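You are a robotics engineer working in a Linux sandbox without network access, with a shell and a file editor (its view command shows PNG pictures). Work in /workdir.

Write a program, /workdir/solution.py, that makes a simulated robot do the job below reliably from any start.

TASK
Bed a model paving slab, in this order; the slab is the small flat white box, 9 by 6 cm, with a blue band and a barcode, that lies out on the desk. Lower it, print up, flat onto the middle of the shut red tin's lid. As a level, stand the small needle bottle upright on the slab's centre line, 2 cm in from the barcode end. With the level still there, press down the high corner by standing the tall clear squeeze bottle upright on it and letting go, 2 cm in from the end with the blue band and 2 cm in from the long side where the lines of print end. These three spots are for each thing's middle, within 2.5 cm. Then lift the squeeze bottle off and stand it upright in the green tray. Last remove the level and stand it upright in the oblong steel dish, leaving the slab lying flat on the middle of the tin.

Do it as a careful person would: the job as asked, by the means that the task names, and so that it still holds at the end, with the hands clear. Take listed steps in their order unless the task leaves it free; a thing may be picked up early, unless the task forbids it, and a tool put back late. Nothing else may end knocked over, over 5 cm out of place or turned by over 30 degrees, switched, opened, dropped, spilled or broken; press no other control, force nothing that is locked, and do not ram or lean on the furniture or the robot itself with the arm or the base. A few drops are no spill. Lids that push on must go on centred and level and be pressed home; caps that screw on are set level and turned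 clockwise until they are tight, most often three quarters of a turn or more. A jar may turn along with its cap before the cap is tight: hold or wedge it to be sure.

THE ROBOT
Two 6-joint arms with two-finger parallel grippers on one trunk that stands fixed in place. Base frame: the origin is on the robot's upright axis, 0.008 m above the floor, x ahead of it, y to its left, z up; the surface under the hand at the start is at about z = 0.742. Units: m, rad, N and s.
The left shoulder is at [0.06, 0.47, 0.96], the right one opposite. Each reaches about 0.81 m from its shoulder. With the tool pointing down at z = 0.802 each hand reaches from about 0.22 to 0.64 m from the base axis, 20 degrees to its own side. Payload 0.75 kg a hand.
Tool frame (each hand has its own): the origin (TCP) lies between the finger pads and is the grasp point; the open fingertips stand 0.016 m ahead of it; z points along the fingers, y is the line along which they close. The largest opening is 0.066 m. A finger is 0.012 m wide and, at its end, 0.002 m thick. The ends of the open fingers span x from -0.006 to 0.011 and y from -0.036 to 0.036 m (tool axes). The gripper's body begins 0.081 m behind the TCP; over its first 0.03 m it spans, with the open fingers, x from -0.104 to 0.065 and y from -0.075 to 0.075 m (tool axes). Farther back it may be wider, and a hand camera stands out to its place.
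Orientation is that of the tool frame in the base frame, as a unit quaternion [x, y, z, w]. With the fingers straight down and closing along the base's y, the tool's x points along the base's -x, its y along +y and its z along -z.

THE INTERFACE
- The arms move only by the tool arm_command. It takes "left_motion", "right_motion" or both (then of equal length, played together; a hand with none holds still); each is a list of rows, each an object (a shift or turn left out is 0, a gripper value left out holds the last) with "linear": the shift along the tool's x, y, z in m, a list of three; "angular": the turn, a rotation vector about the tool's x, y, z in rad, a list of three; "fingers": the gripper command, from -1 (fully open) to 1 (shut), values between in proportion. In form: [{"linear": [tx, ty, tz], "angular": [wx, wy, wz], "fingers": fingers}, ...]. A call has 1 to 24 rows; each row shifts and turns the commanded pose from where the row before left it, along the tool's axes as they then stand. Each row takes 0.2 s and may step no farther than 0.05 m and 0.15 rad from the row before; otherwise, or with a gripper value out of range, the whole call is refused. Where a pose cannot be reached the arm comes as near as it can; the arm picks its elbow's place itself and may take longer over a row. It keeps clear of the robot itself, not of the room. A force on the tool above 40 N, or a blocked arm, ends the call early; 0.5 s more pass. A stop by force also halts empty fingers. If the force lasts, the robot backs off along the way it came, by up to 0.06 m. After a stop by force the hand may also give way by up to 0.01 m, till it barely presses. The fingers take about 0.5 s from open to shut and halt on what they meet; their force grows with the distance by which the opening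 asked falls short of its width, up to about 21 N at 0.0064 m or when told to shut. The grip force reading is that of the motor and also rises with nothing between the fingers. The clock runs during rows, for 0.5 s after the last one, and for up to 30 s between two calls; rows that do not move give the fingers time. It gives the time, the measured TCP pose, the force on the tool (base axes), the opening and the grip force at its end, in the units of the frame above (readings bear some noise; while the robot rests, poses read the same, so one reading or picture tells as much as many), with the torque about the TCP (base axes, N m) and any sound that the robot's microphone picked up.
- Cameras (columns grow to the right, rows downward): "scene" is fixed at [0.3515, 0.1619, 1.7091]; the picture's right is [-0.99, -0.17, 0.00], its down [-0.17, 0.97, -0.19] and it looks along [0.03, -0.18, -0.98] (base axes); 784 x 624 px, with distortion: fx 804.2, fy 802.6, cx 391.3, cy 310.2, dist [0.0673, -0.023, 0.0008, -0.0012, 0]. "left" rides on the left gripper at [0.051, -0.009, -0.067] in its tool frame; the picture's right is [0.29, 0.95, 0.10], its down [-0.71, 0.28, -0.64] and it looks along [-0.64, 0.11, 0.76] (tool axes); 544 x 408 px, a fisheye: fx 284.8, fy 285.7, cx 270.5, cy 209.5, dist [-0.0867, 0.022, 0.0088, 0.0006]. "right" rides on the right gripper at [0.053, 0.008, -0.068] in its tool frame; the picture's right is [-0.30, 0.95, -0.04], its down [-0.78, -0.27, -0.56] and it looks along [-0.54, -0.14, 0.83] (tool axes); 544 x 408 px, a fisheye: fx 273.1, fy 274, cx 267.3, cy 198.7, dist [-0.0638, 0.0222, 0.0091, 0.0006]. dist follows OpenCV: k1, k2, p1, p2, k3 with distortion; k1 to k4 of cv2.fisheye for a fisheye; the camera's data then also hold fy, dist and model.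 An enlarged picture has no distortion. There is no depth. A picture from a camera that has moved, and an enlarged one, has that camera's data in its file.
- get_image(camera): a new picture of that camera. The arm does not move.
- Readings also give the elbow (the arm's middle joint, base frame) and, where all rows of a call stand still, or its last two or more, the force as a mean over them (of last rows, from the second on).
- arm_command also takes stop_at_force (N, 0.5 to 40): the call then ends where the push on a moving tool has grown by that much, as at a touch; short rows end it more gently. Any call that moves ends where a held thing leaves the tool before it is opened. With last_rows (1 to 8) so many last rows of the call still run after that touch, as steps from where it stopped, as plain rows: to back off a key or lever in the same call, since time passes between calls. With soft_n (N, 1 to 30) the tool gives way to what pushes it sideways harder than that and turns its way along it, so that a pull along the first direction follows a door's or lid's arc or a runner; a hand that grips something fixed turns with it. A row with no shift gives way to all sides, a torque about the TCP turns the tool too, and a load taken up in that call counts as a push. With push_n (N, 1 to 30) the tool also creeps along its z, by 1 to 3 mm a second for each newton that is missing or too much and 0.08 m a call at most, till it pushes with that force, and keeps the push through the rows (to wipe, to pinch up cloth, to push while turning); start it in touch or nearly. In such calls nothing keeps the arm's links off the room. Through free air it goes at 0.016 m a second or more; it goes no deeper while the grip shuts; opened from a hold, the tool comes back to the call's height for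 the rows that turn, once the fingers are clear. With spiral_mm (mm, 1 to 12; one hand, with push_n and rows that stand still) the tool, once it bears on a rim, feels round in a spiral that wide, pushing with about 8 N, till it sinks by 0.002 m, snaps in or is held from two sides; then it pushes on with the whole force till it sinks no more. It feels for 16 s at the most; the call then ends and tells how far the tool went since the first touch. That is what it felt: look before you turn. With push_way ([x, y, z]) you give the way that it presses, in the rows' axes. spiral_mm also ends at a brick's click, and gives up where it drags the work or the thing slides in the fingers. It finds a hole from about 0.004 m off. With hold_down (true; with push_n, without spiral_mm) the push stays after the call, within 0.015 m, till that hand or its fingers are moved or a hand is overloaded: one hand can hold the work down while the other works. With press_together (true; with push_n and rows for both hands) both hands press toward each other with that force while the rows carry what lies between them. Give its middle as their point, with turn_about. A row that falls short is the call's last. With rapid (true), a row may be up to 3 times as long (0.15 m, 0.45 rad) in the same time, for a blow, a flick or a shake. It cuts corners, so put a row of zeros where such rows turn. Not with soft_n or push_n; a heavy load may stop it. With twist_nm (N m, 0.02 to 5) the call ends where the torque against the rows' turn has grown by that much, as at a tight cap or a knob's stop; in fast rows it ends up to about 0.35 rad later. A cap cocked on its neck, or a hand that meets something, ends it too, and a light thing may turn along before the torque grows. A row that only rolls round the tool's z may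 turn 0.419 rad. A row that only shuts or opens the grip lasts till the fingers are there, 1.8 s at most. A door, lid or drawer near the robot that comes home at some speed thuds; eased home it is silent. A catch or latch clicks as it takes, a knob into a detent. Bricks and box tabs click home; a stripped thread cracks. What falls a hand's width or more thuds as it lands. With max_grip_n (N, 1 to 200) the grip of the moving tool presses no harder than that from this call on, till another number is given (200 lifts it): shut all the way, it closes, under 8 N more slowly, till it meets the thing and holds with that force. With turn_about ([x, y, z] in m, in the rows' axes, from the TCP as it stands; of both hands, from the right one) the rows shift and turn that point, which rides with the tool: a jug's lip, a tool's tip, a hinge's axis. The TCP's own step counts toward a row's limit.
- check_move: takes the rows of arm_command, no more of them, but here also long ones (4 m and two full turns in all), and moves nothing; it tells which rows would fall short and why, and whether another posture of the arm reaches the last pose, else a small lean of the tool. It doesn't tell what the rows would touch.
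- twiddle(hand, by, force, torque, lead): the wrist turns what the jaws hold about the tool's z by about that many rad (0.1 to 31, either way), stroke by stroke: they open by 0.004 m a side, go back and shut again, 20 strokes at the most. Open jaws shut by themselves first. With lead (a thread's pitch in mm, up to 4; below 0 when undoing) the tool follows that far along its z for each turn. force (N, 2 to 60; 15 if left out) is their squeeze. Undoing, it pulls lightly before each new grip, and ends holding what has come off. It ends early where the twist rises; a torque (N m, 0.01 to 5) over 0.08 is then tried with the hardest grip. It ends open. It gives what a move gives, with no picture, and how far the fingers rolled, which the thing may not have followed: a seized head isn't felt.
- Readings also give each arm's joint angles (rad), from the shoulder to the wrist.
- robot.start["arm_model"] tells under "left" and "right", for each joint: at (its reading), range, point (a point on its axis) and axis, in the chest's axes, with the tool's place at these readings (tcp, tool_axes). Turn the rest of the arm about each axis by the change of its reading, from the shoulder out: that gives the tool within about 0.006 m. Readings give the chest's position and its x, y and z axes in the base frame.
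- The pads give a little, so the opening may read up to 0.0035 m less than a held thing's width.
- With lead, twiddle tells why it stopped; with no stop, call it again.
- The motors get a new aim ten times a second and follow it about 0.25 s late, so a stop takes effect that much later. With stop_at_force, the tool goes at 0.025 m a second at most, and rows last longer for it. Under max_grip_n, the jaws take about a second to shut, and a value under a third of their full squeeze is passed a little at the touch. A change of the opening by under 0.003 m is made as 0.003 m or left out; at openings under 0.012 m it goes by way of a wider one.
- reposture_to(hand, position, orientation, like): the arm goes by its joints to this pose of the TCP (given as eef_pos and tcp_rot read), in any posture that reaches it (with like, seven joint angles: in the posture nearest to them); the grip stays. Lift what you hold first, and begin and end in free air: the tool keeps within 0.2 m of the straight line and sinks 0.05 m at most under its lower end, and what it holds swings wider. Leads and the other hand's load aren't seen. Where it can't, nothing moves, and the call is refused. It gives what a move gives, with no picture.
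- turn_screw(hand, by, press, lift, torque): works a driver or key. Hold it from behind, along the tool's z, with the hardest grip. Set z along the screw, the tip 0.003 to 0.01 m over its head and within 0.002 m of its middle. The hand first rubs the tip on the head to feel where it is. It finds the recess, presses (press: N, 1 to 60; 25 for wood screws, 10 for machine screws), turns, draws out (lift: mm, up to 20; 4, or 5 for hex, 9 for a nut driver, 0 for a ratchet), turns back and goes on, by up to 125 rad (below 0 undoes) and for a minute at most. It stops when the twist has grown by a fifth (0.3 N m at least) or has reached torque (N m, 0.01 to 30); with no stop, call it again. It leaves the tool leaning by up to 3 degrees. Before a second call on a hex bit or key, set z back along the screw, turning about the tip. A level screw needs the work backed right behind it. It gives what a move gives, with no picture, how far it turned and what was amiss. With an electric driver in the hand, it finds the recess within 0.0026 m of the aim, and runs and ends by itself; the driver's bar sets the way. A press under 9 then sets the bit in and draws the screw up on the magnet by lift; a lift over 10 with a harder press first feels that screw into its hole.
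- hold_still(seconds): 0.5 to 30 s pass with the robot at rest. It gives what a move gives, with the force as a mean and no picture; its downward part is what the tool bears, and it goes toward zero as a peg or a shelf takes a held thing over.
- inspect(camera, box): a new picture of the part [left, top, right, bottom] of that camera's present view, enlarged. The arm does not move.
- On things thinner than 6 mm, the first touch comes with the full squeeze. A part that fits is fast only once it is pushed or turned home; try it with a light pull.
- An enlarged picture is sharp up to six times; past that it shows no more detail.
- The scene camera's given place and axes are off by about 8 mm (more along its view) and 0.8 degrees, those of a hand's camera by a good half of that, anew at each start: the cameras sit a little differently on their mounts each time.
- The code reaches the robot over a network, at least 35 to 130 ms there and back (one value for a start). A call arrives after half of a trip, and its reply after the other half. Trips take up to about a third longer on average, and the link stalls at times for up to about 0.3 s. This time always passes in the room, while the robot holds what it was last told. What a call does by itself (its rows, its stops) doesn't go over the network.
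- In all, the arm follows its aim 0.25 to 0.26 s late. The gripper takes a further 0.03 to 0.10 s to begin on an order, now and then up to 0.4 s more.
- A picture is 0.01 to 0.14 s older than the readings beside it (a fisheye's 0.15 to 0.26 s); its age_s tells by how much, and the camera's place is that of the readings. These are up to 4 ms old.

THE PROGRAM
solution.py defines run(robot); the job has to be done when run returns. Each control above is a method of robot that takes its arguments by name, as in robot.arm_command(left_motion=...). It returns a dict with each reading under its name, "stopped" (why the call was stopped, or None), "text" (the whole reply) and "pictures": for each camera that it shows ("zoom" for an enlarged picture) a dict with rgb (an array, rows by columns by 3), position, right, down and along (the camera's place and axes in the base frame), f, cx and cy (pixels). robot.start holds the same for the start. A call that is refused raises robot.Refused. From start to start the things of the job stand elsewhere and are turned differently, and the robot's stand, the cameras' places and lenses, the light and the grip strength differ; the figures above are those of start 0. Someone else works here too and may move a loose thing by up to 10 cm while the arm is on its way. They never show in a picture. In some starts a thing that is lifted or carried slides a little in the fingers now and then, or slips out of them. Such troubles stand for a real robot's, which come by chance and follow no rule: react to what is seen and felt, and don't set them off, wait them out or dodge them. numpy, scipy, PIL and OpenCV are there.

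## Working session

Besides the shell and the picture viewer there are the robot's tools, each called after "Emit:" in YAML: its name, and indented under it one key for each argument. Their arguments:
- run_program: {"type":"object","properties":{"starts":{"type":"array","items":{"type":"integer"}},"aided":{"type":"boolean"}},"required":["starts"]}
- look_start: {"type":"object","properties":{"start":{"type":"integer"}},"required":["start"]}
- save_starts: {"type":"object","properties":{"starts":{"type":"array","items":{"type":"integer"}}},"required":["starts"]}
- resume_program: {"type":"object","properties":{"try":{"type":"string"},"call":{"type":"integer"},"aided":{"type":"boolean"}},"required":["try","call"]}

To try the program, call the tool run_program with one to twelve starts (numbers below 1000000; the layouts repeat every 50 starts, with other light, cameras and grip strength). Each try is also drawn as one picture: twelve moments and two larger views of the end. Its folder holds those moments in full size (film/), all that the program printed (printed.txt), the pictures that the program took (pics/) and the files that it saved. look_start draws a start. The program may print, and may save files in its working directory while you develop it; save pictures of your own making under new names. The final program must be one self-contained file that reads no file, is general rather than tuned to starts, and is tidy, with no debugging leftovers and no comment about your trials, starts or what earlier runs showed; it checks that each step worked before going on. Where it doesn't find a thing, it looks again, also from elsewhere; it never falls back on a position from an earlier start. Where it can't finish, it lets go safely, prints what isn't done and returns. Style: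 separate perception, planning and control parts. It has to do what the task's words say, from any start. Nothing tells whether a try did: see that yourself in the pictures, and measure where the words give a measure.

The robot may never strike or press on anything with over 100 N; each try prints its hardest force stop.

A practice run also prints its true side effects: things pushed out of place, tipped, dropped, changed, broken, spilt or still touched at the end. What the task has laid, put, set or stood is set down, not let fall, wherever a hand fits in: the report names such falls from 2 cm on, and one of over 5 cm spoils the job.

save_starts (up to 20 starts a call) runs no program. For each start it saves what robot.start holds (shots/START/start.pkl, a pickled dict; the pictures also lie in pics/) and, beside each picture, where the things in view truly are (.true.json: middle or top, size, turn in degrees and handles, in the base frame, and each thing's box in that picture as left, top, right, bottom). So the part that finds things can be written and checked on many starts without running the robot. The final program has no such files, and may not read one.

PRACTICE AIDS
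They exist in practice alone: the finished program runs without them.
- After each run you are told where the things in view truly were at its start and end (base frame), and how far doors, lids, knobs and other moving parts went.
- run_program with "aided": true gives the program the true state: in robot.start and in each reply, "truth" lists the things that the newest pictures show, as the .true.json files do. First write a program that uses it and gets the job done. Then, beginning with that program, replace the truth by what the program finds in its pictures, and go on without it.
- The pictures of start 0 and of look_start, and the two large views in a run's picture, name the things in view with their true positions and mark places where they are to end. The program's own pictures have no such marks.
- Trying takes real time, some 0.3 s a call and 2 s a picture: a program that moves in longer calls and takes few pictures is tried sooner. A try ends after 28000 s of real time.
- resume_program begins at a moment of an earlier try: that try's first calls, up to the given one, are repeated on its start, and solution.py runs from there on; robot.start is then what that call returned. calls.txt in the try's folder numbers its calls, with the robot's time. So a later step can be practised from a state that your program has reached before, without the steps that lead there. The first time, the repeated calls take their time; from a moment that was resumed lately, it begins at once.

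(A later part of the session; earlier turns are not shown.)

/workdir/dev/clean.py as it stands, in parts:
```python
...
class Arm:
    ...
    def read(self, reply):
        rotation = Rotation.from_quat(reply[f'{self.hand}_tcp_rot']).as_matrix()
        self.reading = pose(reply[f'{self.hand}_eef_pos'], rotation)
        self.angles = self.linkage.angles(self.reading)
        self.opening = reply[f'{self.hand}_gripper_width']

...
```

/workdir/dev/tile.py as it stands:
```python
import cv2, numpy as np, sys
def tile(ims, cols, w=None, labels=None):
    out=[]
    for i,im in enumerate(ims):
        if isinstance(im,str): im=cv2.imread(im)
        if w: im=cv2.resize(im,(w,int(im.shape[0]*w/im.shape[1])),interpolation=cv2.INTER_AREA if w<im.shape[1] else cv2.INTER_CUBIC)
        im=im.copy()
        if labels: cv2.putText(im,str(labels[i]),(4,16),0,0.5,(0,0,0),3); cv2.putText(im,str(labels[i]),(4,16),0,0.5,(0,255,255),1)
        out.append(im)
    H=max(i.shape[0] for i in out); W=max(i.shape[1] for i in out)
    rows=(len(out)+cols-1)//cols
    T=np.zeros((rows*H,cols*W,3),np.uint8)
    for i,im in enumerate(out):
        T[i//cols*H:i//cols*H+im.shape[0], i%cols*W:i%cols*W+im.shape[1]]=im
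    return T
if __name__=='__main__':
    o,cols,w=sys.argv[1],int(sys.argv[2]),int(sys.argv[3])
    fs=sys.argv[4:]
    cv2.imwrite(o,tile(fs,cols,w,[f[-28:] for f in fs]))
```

View /workdir/runs/029_start40/film.png

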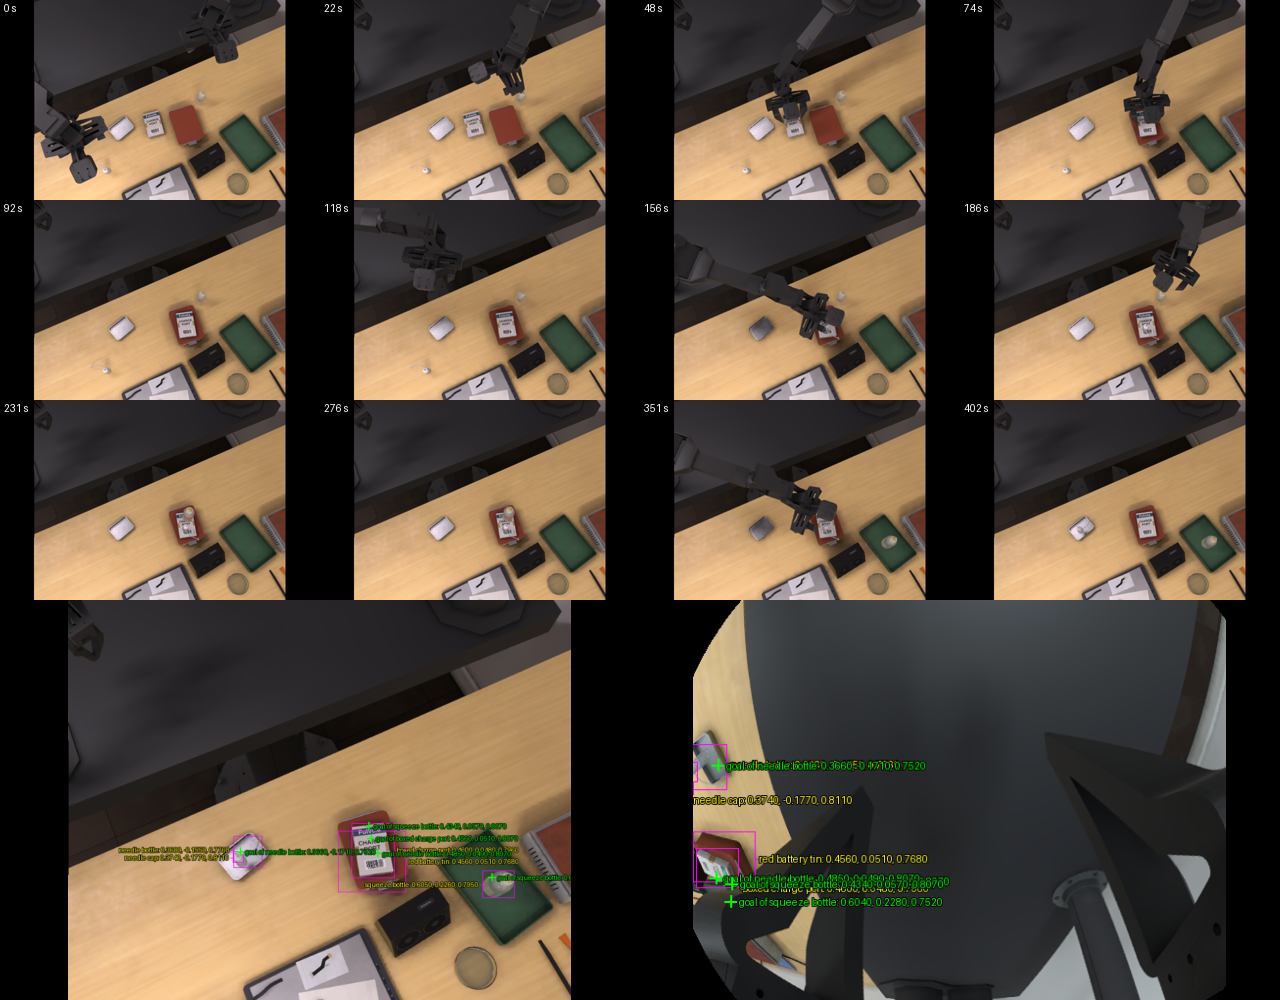

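```bash
cd /workdir && cat runs/029_start40/calls.txt | cut -c1-220 | head -330; ls runs/029_start40/film
```

```text
1 4.9 s arm_command
2 10.0 s arm_command
3 10.1 s get_image
4 10.8 s inspect
5 11.6 s inspect
6 12.7 s inspect
7 13.6 s inspect
8 14.5 s inspect
9 15.2 s inspect
10 18.8 s arm_command
11 22.0 s arm_command
12 22.0 s get_image
13 27.0 s arm_command
14 27.1 s get_image
15 32.6 s arm_command
16 32.7 s get_image
17 33.0 s inspect
18 33.2 s inspect
19 37.4 s arm_command
20 41.2 s arm_command
21 41.2 s get_image
22 42.6 s arm_command
23 45.4 s arm_command
24 45.4 s get_image
25 48.3 s arm_command
26 48.4 s get_image
27 52.5 s arm_command
28 53.2 s arm_command
29 55.1 s arm_command
30 57.7 s arm_command
31 57.8 s get_image
32 62.5 s arm_command
33 62.6 s get_image
34 67.8 s arm_command
35 67.8 s get_image
36 71.5 s arm_command
37 74.1 s arm_command
38 76.7 s arm_command
39 77.4 s arm_command
40 77.5 s get_image
41 79.4 s arm_command
42 83.1 s arm_command
43 83.2 s get_image
44 86.2 s arm_command
45 87.3 s arm_command
46 92.3 s arm_command
47 92.3 s get_image
48 92.6 s inspect
49 92.9 s inspect
50 97.1 s arm_command
51 100.3 s arm_command
52 100.3 s get_image
53 105.0 s arm_command
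54 105.1 s get_image
55 110.8 s arm_command
56 110.8 s get_image
57 111.1 s inspect
58 111.5 s inspect
59 117.5 s arm_command
60 122.5 s arm_command
61 122.5 s get_image
62 125.3 s arm_command
63 129.1 s arm_command
64 129.2 s get_image
65 132.3 s arm_command
66 132.4 s get_image
67 136.2 s arm_command
68 136.9 s arm_command
69 140.1 s arm_command
70 142.6 s arm_command
71 142.7 s get_image
72 148.2 s arm_command
73 153.2 s arm_command
74 153.2 s get_image
75 156.4 s arm_command
76 158.9 s arm_command
77 159.7 s arm_command
78 159.7 s get_image
79 163.0 s arm_command
80 166.8 s arm_command
81 166.8 s get_image
82 169.4 s arm_command
83 170.8 s arm_command
84 176.1 s arm_command
85 176.2 s get_image
86 176.4 s inspect
87 176.8 s inspect
88 180.9 s arm_command
89 184.0 s arm_command
90 184.1 s get_image
91 184.3 s inspect
92 185.6 s arm_command
93 188.2 s arm_command
94 189.9 s arm_command
95 190.0 s get_image
96 192.8 s arm_command
97 192.9 s get_image
98 196.7 s arm_command
99 197.5 s arm_command
100 200.6 s arm_command
101 203.2 s arm_command
102 203.2 s get_image
103 206.9 s arm_command
104 210.1 s arm_command
105 210.2 s get_image
106 213.4 s arm_command
107 215.9 s arm_command
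108 216.7 s arm_command
109 216.8 s get_image
110 219.2 s arm_command
111 223.0 s arm_command
112 223.1 s get_image
113 223.5 s inspect
114 225.8 s arm_command
115 231.2 s arm_command
116 231.2 s get_image
117 231.6 s inspect
118 231.8 s inspect
119 236.1 s arm_command
120 239.4 s arm_command
121 239.5 s get_image
122 239.8 s inspect
123 241.1 s arm_command
124 243.8 s arm_command
125 245.4 s arm_command
126 245.4 s get_image
127 248.4 s arm_command
128 249.9 s arm_command
129 250.0 s get_image
130 253.7 s arm_command
131 254.5 s arm_command
132 257.7 s arm_command
133 260.2 s arm_command
134 260.3 s get_image
135 263.4 s arm_command
136 264.6 s arm_command
137 266.7 s arm_command
138 268.9 s arm_command
139 270.6 s arm_command
140 276.0 s arm_command
141 276.0 s get_image
142 276.3 s inspect
143 277.1 s inspect
144 277.2 s inspect
145 277.4 s inspect
146 277.5 s inspect
147 277.6 s inspect
148 277.8 s inspect
149 282.0 s arm_command
150 285.1 s arm_command
151 285.2 s get_image
152 285.6 s inspect
153 286.9 s arm_command
154 289.6 s arm_command
155 289.7 s get_image
156 292.6 s arm_command
157 292.6 s get_image
158 296.3 s arm_command
159 297.1 s arm_command
160 300.2 s arm_command
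161 302.8 s arm_command
162 302.8 s get_image
163 307.1 s arm_command
164 310.7 s arm_command
165 310.7 s get_image
166 313.7 s arm_command
167 316.3 s arm_command
168 317.0 s arm_command
169 317.1 s get_image
170 319.2 s arm_command
171 322.9 s arm_command
172 323.0 s get_image
173 323.2 s inspect
174 326.1 s arm_command
175 329.5 s arm_command
176 332.8 s arm_command
177 332.9 s get_image
178 333.1 s inspect
179 333.3 s inspect
180 337.7 s arm_command
181 341.3 s arm_command
182 341.3 s get_image
183 344.4 s arm_command
184 347.2 s arm_command
185 348.9 s arm_command
186 350.7 s arm_command
187 350.7 s get_image
188 353.6 s arm_command
189 355.4 s arm_command
190 357.1 s arm_command
191 357.2 s get_image
192 361.1 s arm_command
193 361.9 s arm_command
194 364.8 s arm_command
195 367.4 s arm_command
196 367.4 s get_image
197 372.1 s arm_command
198 375.8 s arm_command
199 375.9 s get_image
200 379.1 s arm_command
201 381.7 s arm_command
202 382.4 s arm_command
203 382.5 s get_image
204 385.2 s arm_command
205 389.0 s arm_command
206 389.0 s get_image
207 392.3 s arm_command
208 394.4 s arm_command
209 398.2 s arm_command
210 401.8 s arm_command
211 401.8 s get_image
212 402.1 s inspect
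213 402.3 s inspect
00_0s.png
01_22s.png
02_48s.png
03_74s.png
04_92s.png
05_118s.png
06_156s.png
07_186s.png
08_231s.png
09_276s.png
10_351s.png
11_402s.png
```

```bash
cd /workdir && ls runs/029_start40/pics/*.png | sed 's/.*\///' | tr '\n' ' '; echo; echo; ls runs/029_start43/pics/*.png | sed 's/.*\///' | tr '\n' ' '; echo; cat runs/029_start43/calls.txt | tr '\n' ';'
```

```text
000_left.png 000_right.png 000_scene.png 004_scene.png 005_zoom.png 006_zoom.png 007_zoom.png 008_zoom.png 009_zoom.png 010_zoom.png 015_left.png 018_left.png 021_scene.png 022_zoom.png 023_zoom.png 027_left.png 030_left.png 033_left.png 039_left.png 042_left.png 045_left.png 051_left.png 055_left.png 061_scene.png 062_zoom.png 063_zoom.png 067_right.png 069_right.png 072_scene.png 073_zoom.png 074_zoom.png 078_right.png 082_right.png 085_right.png 091_right.png 095_right.png 100_right.png 104_right.png 109_scene.png 110_zoom.png 111_zoom.png 114_left.png 115_zoom.png 120_left.png 122_left.png 128_left.png 132_left.png 136_left.png 140_left.png 141_zoom.png 144_scene.png 145_zoom.png 146_zoom.png 149_left.png 150_zoom.png 155_left.png 158_left.png 164_left.png 172_scene.png 173_zoom.png 174_zoom.png 175_zoom.png 176_zoom.png 177_zoom.png 178_zoom.png 179_zoom.png 182_left.png 183_zoom.png 186_left.png 189_left.png 194_left.png 198_left.png 202_left.png 205_left.png 206_zoom.png 211_scene.png 212_zoom.png 213_zoom.png 216_right.png 222_right.png 226_right.png 231_right.png 235_right.png 239_right.png 242_right.png 248_scene.png 249_zoom.png 250_zoom.png 

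000_left.png 000_right.png 000_scene.png 005_scene.png 006_zoom.png 007_zoom.png 008_zoom.png 009_zoom.png 010_zoom.png 012_zoom.png 016_left.png 019_left.png 022_scene.png 023_zoom.png 024_zoom.png 028_left.png 033_left.png 039_scene.png 040_zoom.png 041_zoom.png 042_zoom.png 046_left.png 050_left.png 053_left.png 059_left.png 062_left.png 068_left.png 072_left.png 076_scene.png 077_zoom.png 078_zoom.png 082_right.png 084_right.png 087_scene.png 088_zoom.png 089_zoom.png 093_right.png 097_right.png 101_right.png 107_right.png 110_right.png 114_right.png 118_right.png 123_scene.png 124_zoom.png 125_zoom.png 128_left.png 129_zoom.png 133_left.png 135_left.png 141_left.png 150_scene.png 151_zoom.png 152_zoom.png 155_left.png 156_zoom.png 160_left.png 162_left.png 167_left.png 171_left.png 175_left.png 179_left.png 180_zoom.png 183_scene.png 184_zoom.png 185_zoom.png 188_left.png 189_zoom.png 192_left.png 195_left.png 200_left.png 204_left.png 206_left.png 211_left.png 215_left.png 216_zoom.png 220_scene.png 221_zoom.png 222_zoom.png 225_left.png 228_left.png 230_left.png 236_left.png 239_left.png 243_left.png 247_left.png 251_scene.png 252_zoom.png 253_zoom.png 
1 5.1 s arm_command;2 10.3 s arm_command;3 10.3 s get_image;4 11.3 s inspect;5 12.5 s inspect;6 13.8 s inspect;7 15.1 s inspect;8 16.3 s inspect;9 17.3 s inspect;10 20.9 s arm_command;11 23.9 s arm_command;12 24.0 s get_image;13 29.0 s arm_command;14 29.1 s get_image;15 34.5 s arm_command;16 34.6 s get_image;17 35.0 s inspect;18 35.2 s inspect;19 39.5 s arm_command;20 43.3 s arm_command;21 43.4 s get_image;22 44.8 s arm_command;23 47.6 s arm_command;24 49.2 s arm_command;25 49.3 s get_image;26 54.4 s arm_command;27 57.4 s arm_command;28 62.6 s arm_command;29 62.7 s get_image;30 63.0 s inspect;31 63.2 s inspect;32 64.2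 s inspect;33 68.6 s arm_command;34 72.2 s arm_command;35 72.3 s get_image;36 73.8 s arm_command;37 76.6 s arm_command;38 76.7 s get_image;39 79.5 s arm_command;40 79.6 s get_image;41 83.5 s arm_command;42 84.3 s arm_command;43 85.9 s arm_command;44 88.5 s arm_command;45 88.6 s get_image;46 93.1 s arm_command;47 93.2 s get_image;48 96.2 s arm_command;49 98.8 s arm_command;50 101.0 s arm_command;51 101.8 s arm_command;52 101.9 s get_image;53 104.2 s arm_command;54 108.0 s arm_command;55 108.1 s get_image;56 111.0 s arm_command;57 115.8 s arm_command;58 115.9 s get_image;59 116.3 s inspect;60 116.5 s inspect;61 120.4 s arm_command;62 123.4 s arm_command;63 123.5 s get_image;64 128.3 s arm_command;65 128.4 s get_image;66 133.7 s arm_command;67 133.9 s get_image;68 134.3 s inspect;69 134.6 s inspect;70 139.1 s arm_command;71 142.5 s arm_command;72 142.5 s get_image;73 144.9 s arm_command;74 147.5 s arm_command;75 149.4 s arm_command;76 149.4 s get_image;77 152.5 s arm_command;78 154.3 s arm_command;79 154.4 s get_image;80 158.1 s arm_command;81 158.9 s arm_command;82 161.5 s arm_command;83 164.1 s arm_command;84 164.2 s get_image;85 170.3 s arm_command;86 170.5 s get_image;87 173.7 s arm_command;88 176.3 s arm_command;89 177.1 s arm_command;90 177.2 s get_image;91 180.1 s arm_command;92 183.9 s arm_command;93 184.1 s get_image;94 186.8 s arm_command;95 188.2 s arm_command;96 193.6 s arm_command;97 193.8 s get_image;98 194.1 s inspect;99 194.3 s inspect;100 198.9 s arm_command;101 202.5 s arm_command;102 202.6 s get_image;103 202.8 s inspect;104 204.2 s arm_command;105 207.0 s arm_command;106 207.1 s get_image;107 209.8 s arm_command;108 210.0 s get_image;109 213.6 s arm_command;110 214.6 s arm_command;111 217.2 s arm_command;112 219.8 s arm_command;113 219.9 s get_image;114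 222.9 s arm_command;115 224.1 s arm_command;116 226.3 s arm_command;117 229.5 s arm_command;118 231.5 s arm_command;119 233.3 s arm_command;120 238.5 s arm_command;121 238.6 s get_image;122 238.9 s inspect;123 240.2 s inspect;124 244.6 s arm_command;125 248.2 s arm_command;126 248.2 s get_image;127 248.5 s inspect;128 249.8 s arm_command;129 252.6 s arm_command;130 252.8 s get_image;131 255.6 s arm_command;132 255.7 s get_image;133 259.2 s arm_command;134 260.0 s arm_command;135 262.6 s arm_command;136 265.2 s arm_command;137 265.3 s get_image;138 269.6 s arm_command;139 273.2 s arm_command;140 273.3 s get_image;141 276.4 s arm_command;142 278.9 s arm_command;143 279.8 s arm_command;144 279.8 s get_image;145 282.7 s arm_command;146 286.5 s arm_command;147 286.5 s get_image;148 286.9 s inspect;149 289.2 s arm_command;150 294.3 s arm_command;151 294.4 s get_image;152 294.8 s inspect;153 295.1 s inspect;154 299.2 s arm_command;155 302.2 s arm_command;156 302.3 s get_image;157 302.6 s inspect;158 304.1 s arm_command;159 306.9 s arm_command;160 307.0 s get_image;161 309.9 s arm_command;162 310.0 s get_image;163 313.8 s arm_command;164 314.6 s arm_command;165 317.3 s arm_command;166 319.9 s arm_command;167 320.0 s get_image;168 324.8 s arm_command;169 328.8 s arm_command;170 328.9 s get_image;171 334.5 s arm_command;172 334.6 s get_image;173 338.7 s arm_command;174 341.4 s arm_command;175 343.9 s arm_command;176 344.7 s arm_command;177 344.8 s get_image;178 347.2 s arm_command;179 351.0 s arm_command;180 351.1 s get_image;181 351.2 s inspect;182 354.4 s arm_command;183 357.9 s arm_command;184 361.3 s arm_command;185 361.4 s get_image;186 361.7 s inspect;187 361.9 s inspect;188 366.3 s arm_command;189 369.5 s arm_command;190 369.5 s get_image;191 371.8 s arm_command;192 374.5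 s arm_command;193 374.5 s get_image;194 377.7 s arm_command;195 377.8 s get_image;196 381.6 s arm_command;197 382.4 s arm_command;198 384.9 s arm_command;199 387.5 s arm_command;200 387.6 s get_image;201 391.7 s arm_command;202 394.9 s arm_command;203 395.0 s get_image;204 398.0 s arm_command;205 400.6 s arm_command;206 401.4 s arm_command;207 401.5 s get_image;208 404.4 s arm_command;209 408.5 s arm_command;210 408.6 s get_image;211 411.7 s arm_command;212 413.7 s arm_command;213 418.9 s arm_command;214 419.0 s get_image;215 419.4 s inspect;216 419.6 s inspect;
```

View /workdir/runs/029_start43/film.png

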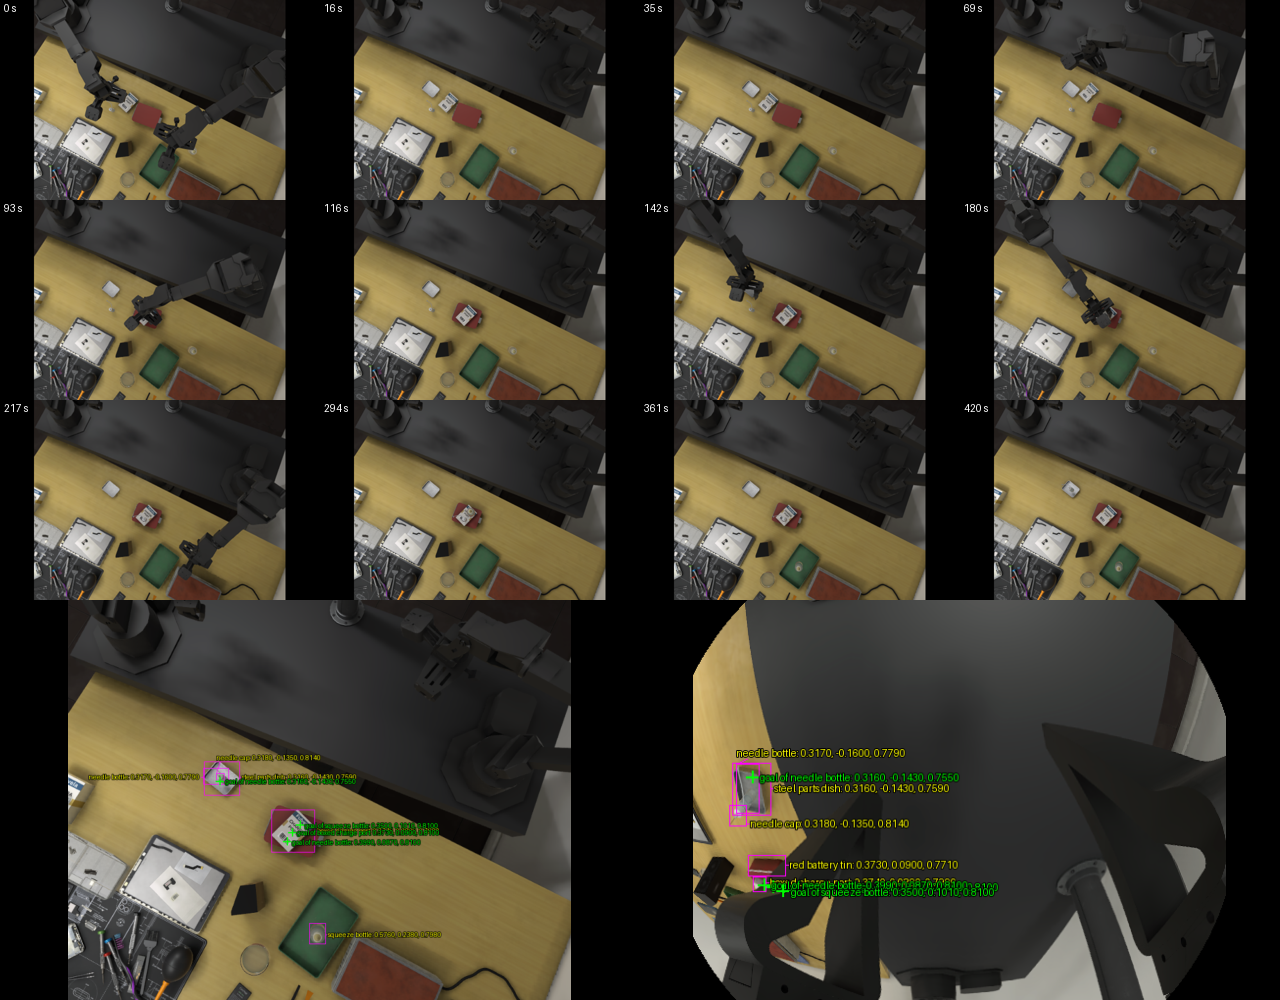

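```bash
cd /workdir && mkdir -p /tmp/v && A=runs/029_start40/pics B=runs/029_start43/pics && OMP_NUM_THREADS=1 python3 dev/tile.py /tmp/v/slips.png 4 380 $A/145_zoom.png $A/164_left.png $A/173_zoom.png $A/182_left.png $B/022_scene.png $B/028_left.png $B/033_left.png $B/039_scene.png $B/135_left.png $B/141_left.png $B/152_zoom.png $B/155_left.png
```

```text
(no output)
```

View /tmp/v/slips.png

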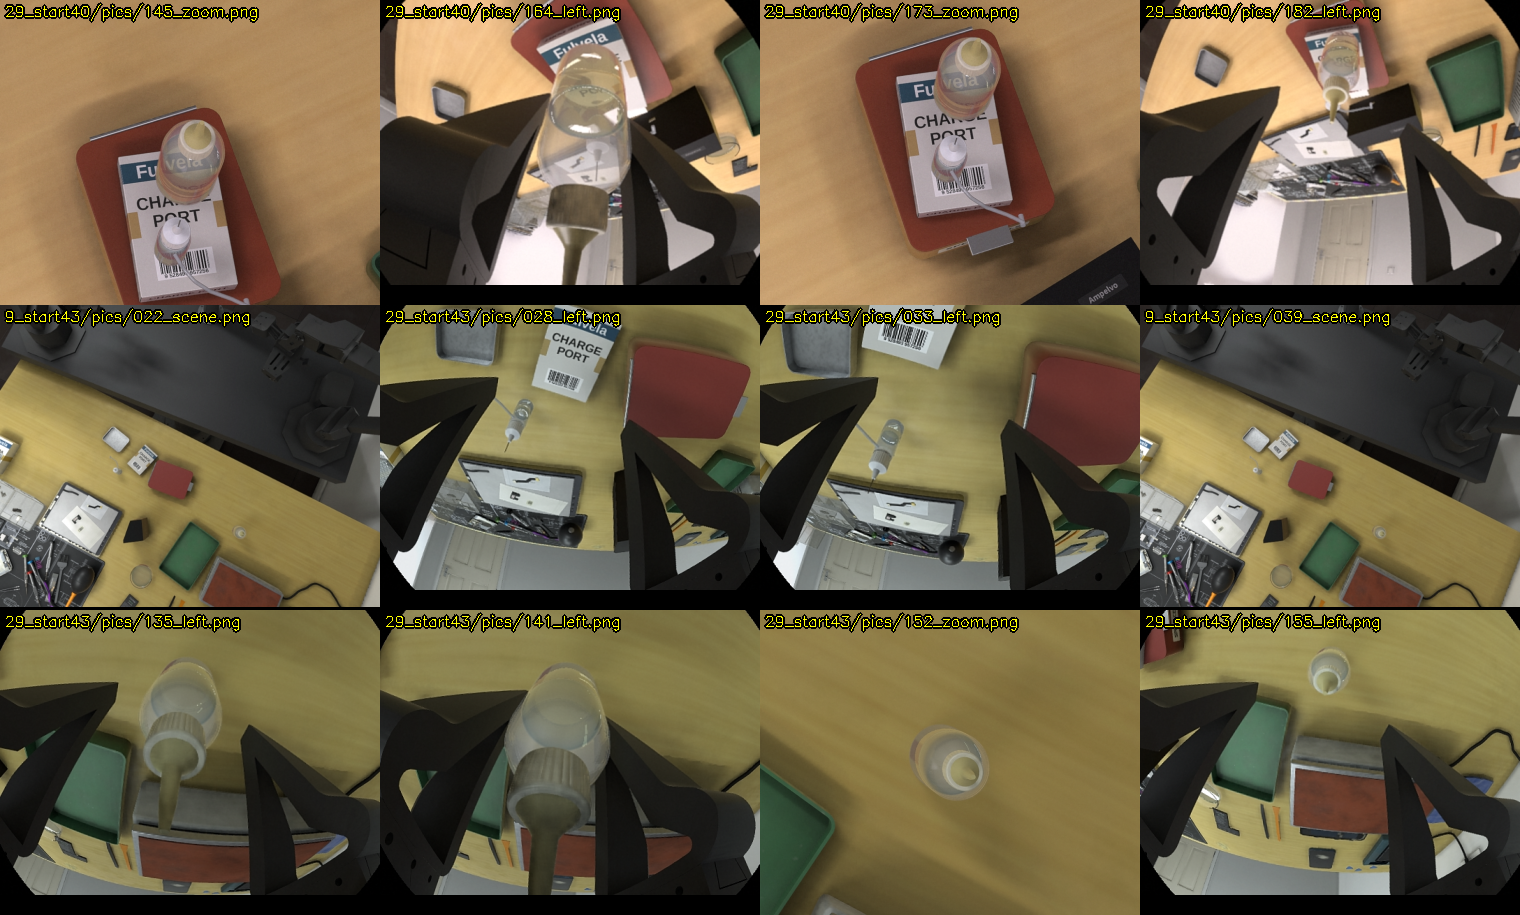

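```bash
cd /workdir && cat > dev/mid.py <<'E'
import glob, os, sys, cv2, json
sys.path.insert(0,'/workdir/dev')
from tile import tile
def midpic(run):
    fs=sorted(glob.glob(run+'/pics/*.png'))
    k=[os.path.basename(f)[4:-4] for f in fs]
    for i in range(3,len(fs)):
        if k[i]=='scene' and k[i-1]=='zoom' and k[i-2] in('left','right'):
            return fs[i-2],fs[i-1],fs[i],fs[i+1],fs[i+2]
if __name__=='__main__':
    for tag in ('029','028'):
        ims=[];lab=[]
        for r in sorted(glob.glob('runs/%s_*'%tag)):
            m=midpic(r); print(r,[os.path.basename(x) for x in m])
            ims.append(m[4]); lab.append(r[9:])
        cv2.imwrite('/tmp/v/mid%s.png'%tag,tile(ims,4,400,lab))
E
OMP_NUM_THREADS=1 python3 dev/mid.py; cat runs/029_start40/pics/146_zoom.json
```

```text
runs/029_start40 ['140_left.png', '141_zoom.png', '144_scene.png', '145_zoom.png', '146_zoom.png']
runs/029_start41 ['135_left.png', '136_zoom.png', '140_scene.png', '141_zoom.png', '142_zoom.png']
runs/029_start42 ['129_left.png', '130_zoom.png', '134_scene.png', '135_zoom.png', '136_zoom.png']
runs/029_start43 ['179_left.png', '180_zoom.png', '183_scene.png', '184_zoom.png', '185_zoom.png']
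runs/029_start44 ['173_left.png', '174_zoom.png', '177_scene.png', '178_zoom.png', '179_zoom.png']
runs/029_start45 ['171_left.png', '172_zoom.png', '176_scene.png', '177_zoom.png', '178_zoom.png']
runs/029_start46 ['136_left.png', '137_zoom.png', '141_scene.png', '142_zoom.png', '143_zoom.png']
runs/029_start47 ['165_left.png', '166_zoom.png', '171_scene.png', '172_zoom.png', '173_zoom.png']
runs/029_start48 ['157_left.png', '158_zoom.png', '163_scene.png', '164_zoom.png', '165_zoom.png']
runs/029_start49 ['135_left.png', '136_zoom.png', '140_scene.png', '141_zoom.png', '142_zoom.png']
runs/028_start207 ['175_left.png', '176_zoom.png', '181_scene.png', '182_zoom.png', '183_zoom.png']
runs/028_start208 ['149_left.png', '150_zoom.png', '153_scene.png', '154_zoom.png', '155_zoom.png']
runs/028_start209 ['130_left.png', '131_zoom.png', '135_scene.png', '136_zoom.png', '137_zoom.png']
runs/028_start210 ['146_left.png', '147_zoom.png', '151_scene.png', '152_zoom.png', '153_zoom.png']
runs/028_start211 ['129_left.png', '130_zoom.png', '134_scene.png', '135_zoom.png', '136_zoom.png']
runs/028_start212 ['134_left.png', '135_zoom.png', '140_scene.png', '141_zoom.png', '142_zoom.png']
runs/028_start213 ['144_left.png', '145_zoom.png', '150_scene.png', '151_zoom.png', '152_zoom.png']
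runs/028_start215 ['168_left.png', '169_zoom.png', '172_scene.png', '173_zoom.png', '174_zoom.png']
{"position": [0.6269, -0.1062, 1.6993], "right": [0.4214, 0.9069, 0.0], "down": [0.8601, -0.3997, -0.3171], "along": [-0.2876, 0.1336, -0.9484], "f": 2994.7, "cx": 161.4, "cy": -14.8, "age_s": 0.088}
```

View /tmp/v/mid029.png

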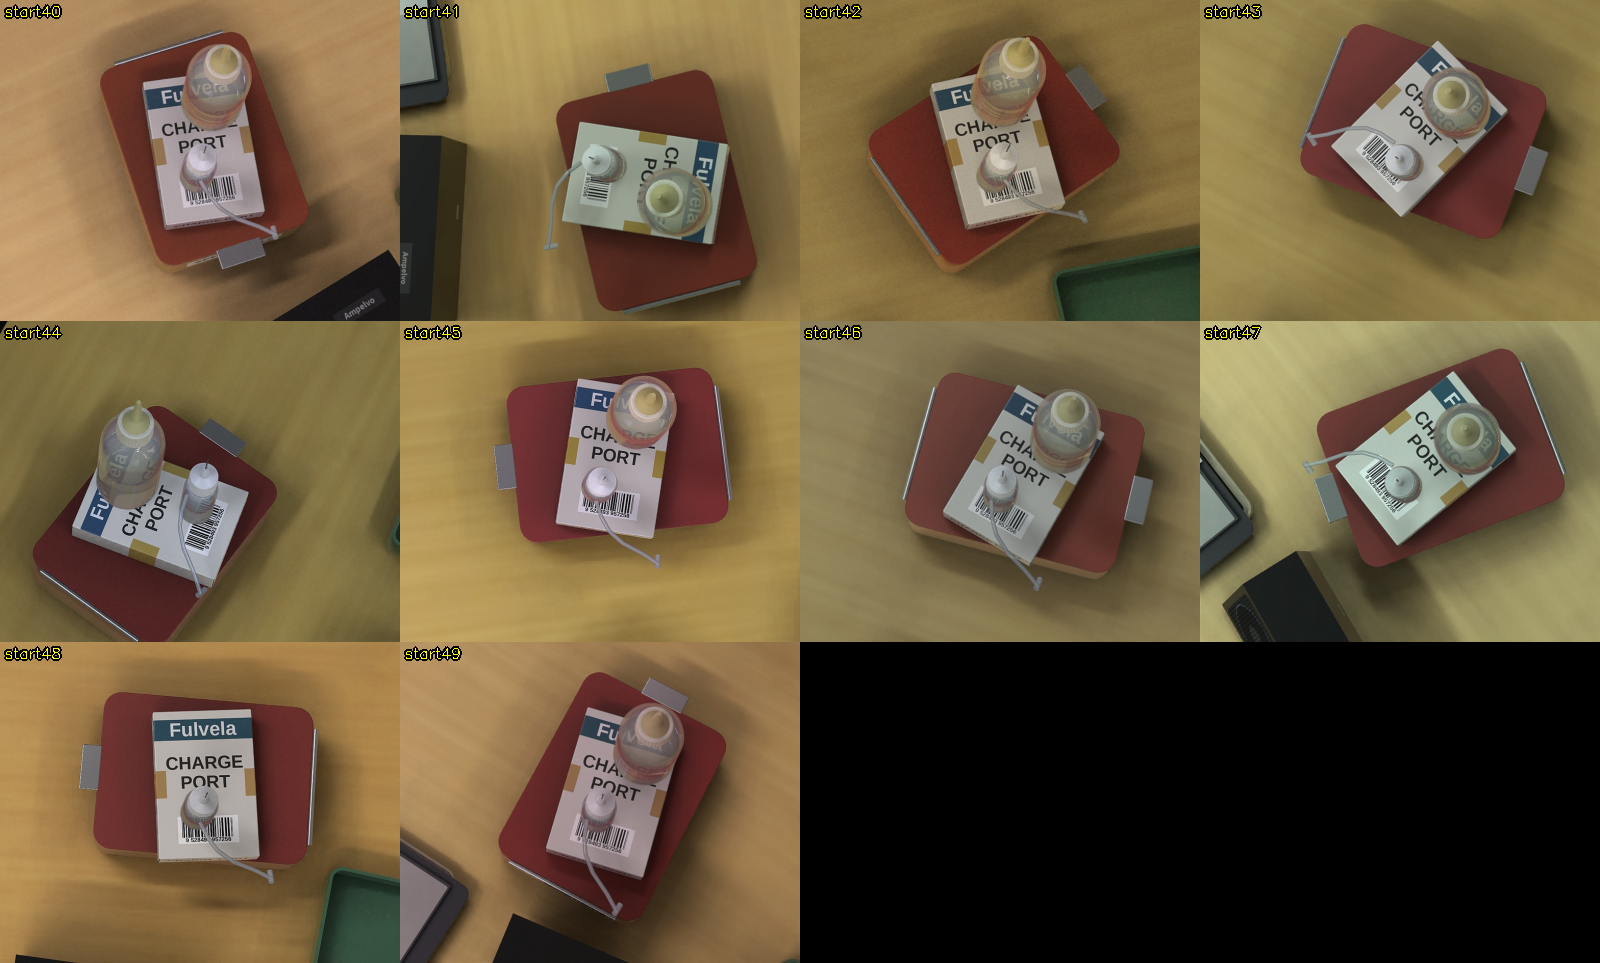

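View /tmp/v/mid028.png

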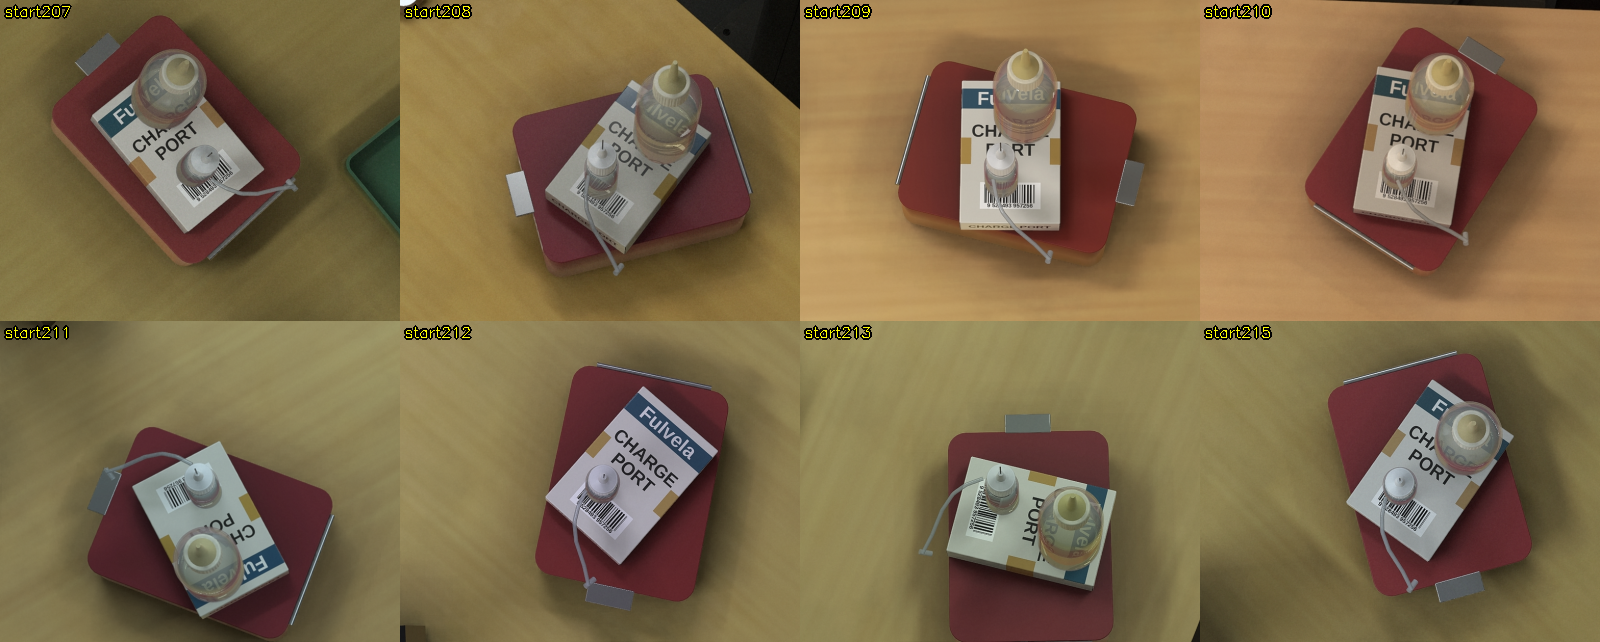

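```bash
cd /workdir && cat > dev/mid2.py <<'E'
import glob, os, sys, cv2
sys.path.insert(0,'/workdir/dev')
from tile import tile
for r in sys.argv[1:]:
    fs=sorted(glob.glob('runs/'+r+'/pics/*.png'))
    print(r,' '.join(os.path.basename(f)[:-4] for f in fs))
    print(open('runs/'+r+'/printed.txt').read())
    sel=[f for f in fs if int(os.path.basename(f)[:3])>=100][:42]
    cv2.imwrite('/tmp/v/%s.png'%r,tile(sel,7,260,[os.path.basename(f) for f in sel]))
E
OMP_NUM_THREADS=1 python3 dev/mid2.py 029_start48 028_start212
```

```text
029_start48 000_left 000_right 000_scene 004_scene 005_zoom 006_zoom 007_zoom 008_zoom 009_zoom 011_zoom 015_left 018_left 021_scene 022_zoom 023_zoom 027_left 031_left 034_left 040_left 043_left 049_left 053_left 057_scene 058_zoom 059_zoom 063_left 067_left 071_left 077_left 081_left 086_left 090_left 096_scene 097_zoom 098_zoom 101_left 105_left 107_left 113_left 117_left 122_left 125_left 129_scene 130_zoom 131_zoom 134_left 138_left 140_left 146_left 149_left 154_left 157_left 158_zoom 163_scene 164_zoom 165_zoom 168_left 171_left 174_left 179_left 183_left 187_left 190_left 195_scene 196_zoom 197_zoom
Done.

028_start212 000_left 000_right 000_scene 004_scene 005_zoom 006_zoom 007_zoom 008_zoom 010_zoom 011_zoom 015_left 018_left 021_scene 022_zoom 023_zoom 027_left 030_left 034_left 041_left 044_left 049_left 053_left 058_scene 059_zoom 060_zoom 064_right 067_right 070_scene 071_zoom 072_zoom 076_right 080_right 082_right 088_right 091_right 095_right 099_right 104_scene 105_zoom 106_zoom 109_left 110_zoom 114_left 116_left 122_left 126_left 130_left 134_left 135_zoom 140_scene 141_zoom 142_zoom 145_left 146_zoom 149_left 152_left 157_left 161_left 165_left 169_left 170_zoom 173_scene 174_zoom 175_zoom 178_left 179_zoom 182_left 185_left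 190_left 194_left 198_left 202_left 203_zoom 207_scene 208_zoom 209_zoom 212_left 215_left 218_left 223_left 227_left 232_left 235_left 240_scene 241_zoom 242_zoom
Done.
```

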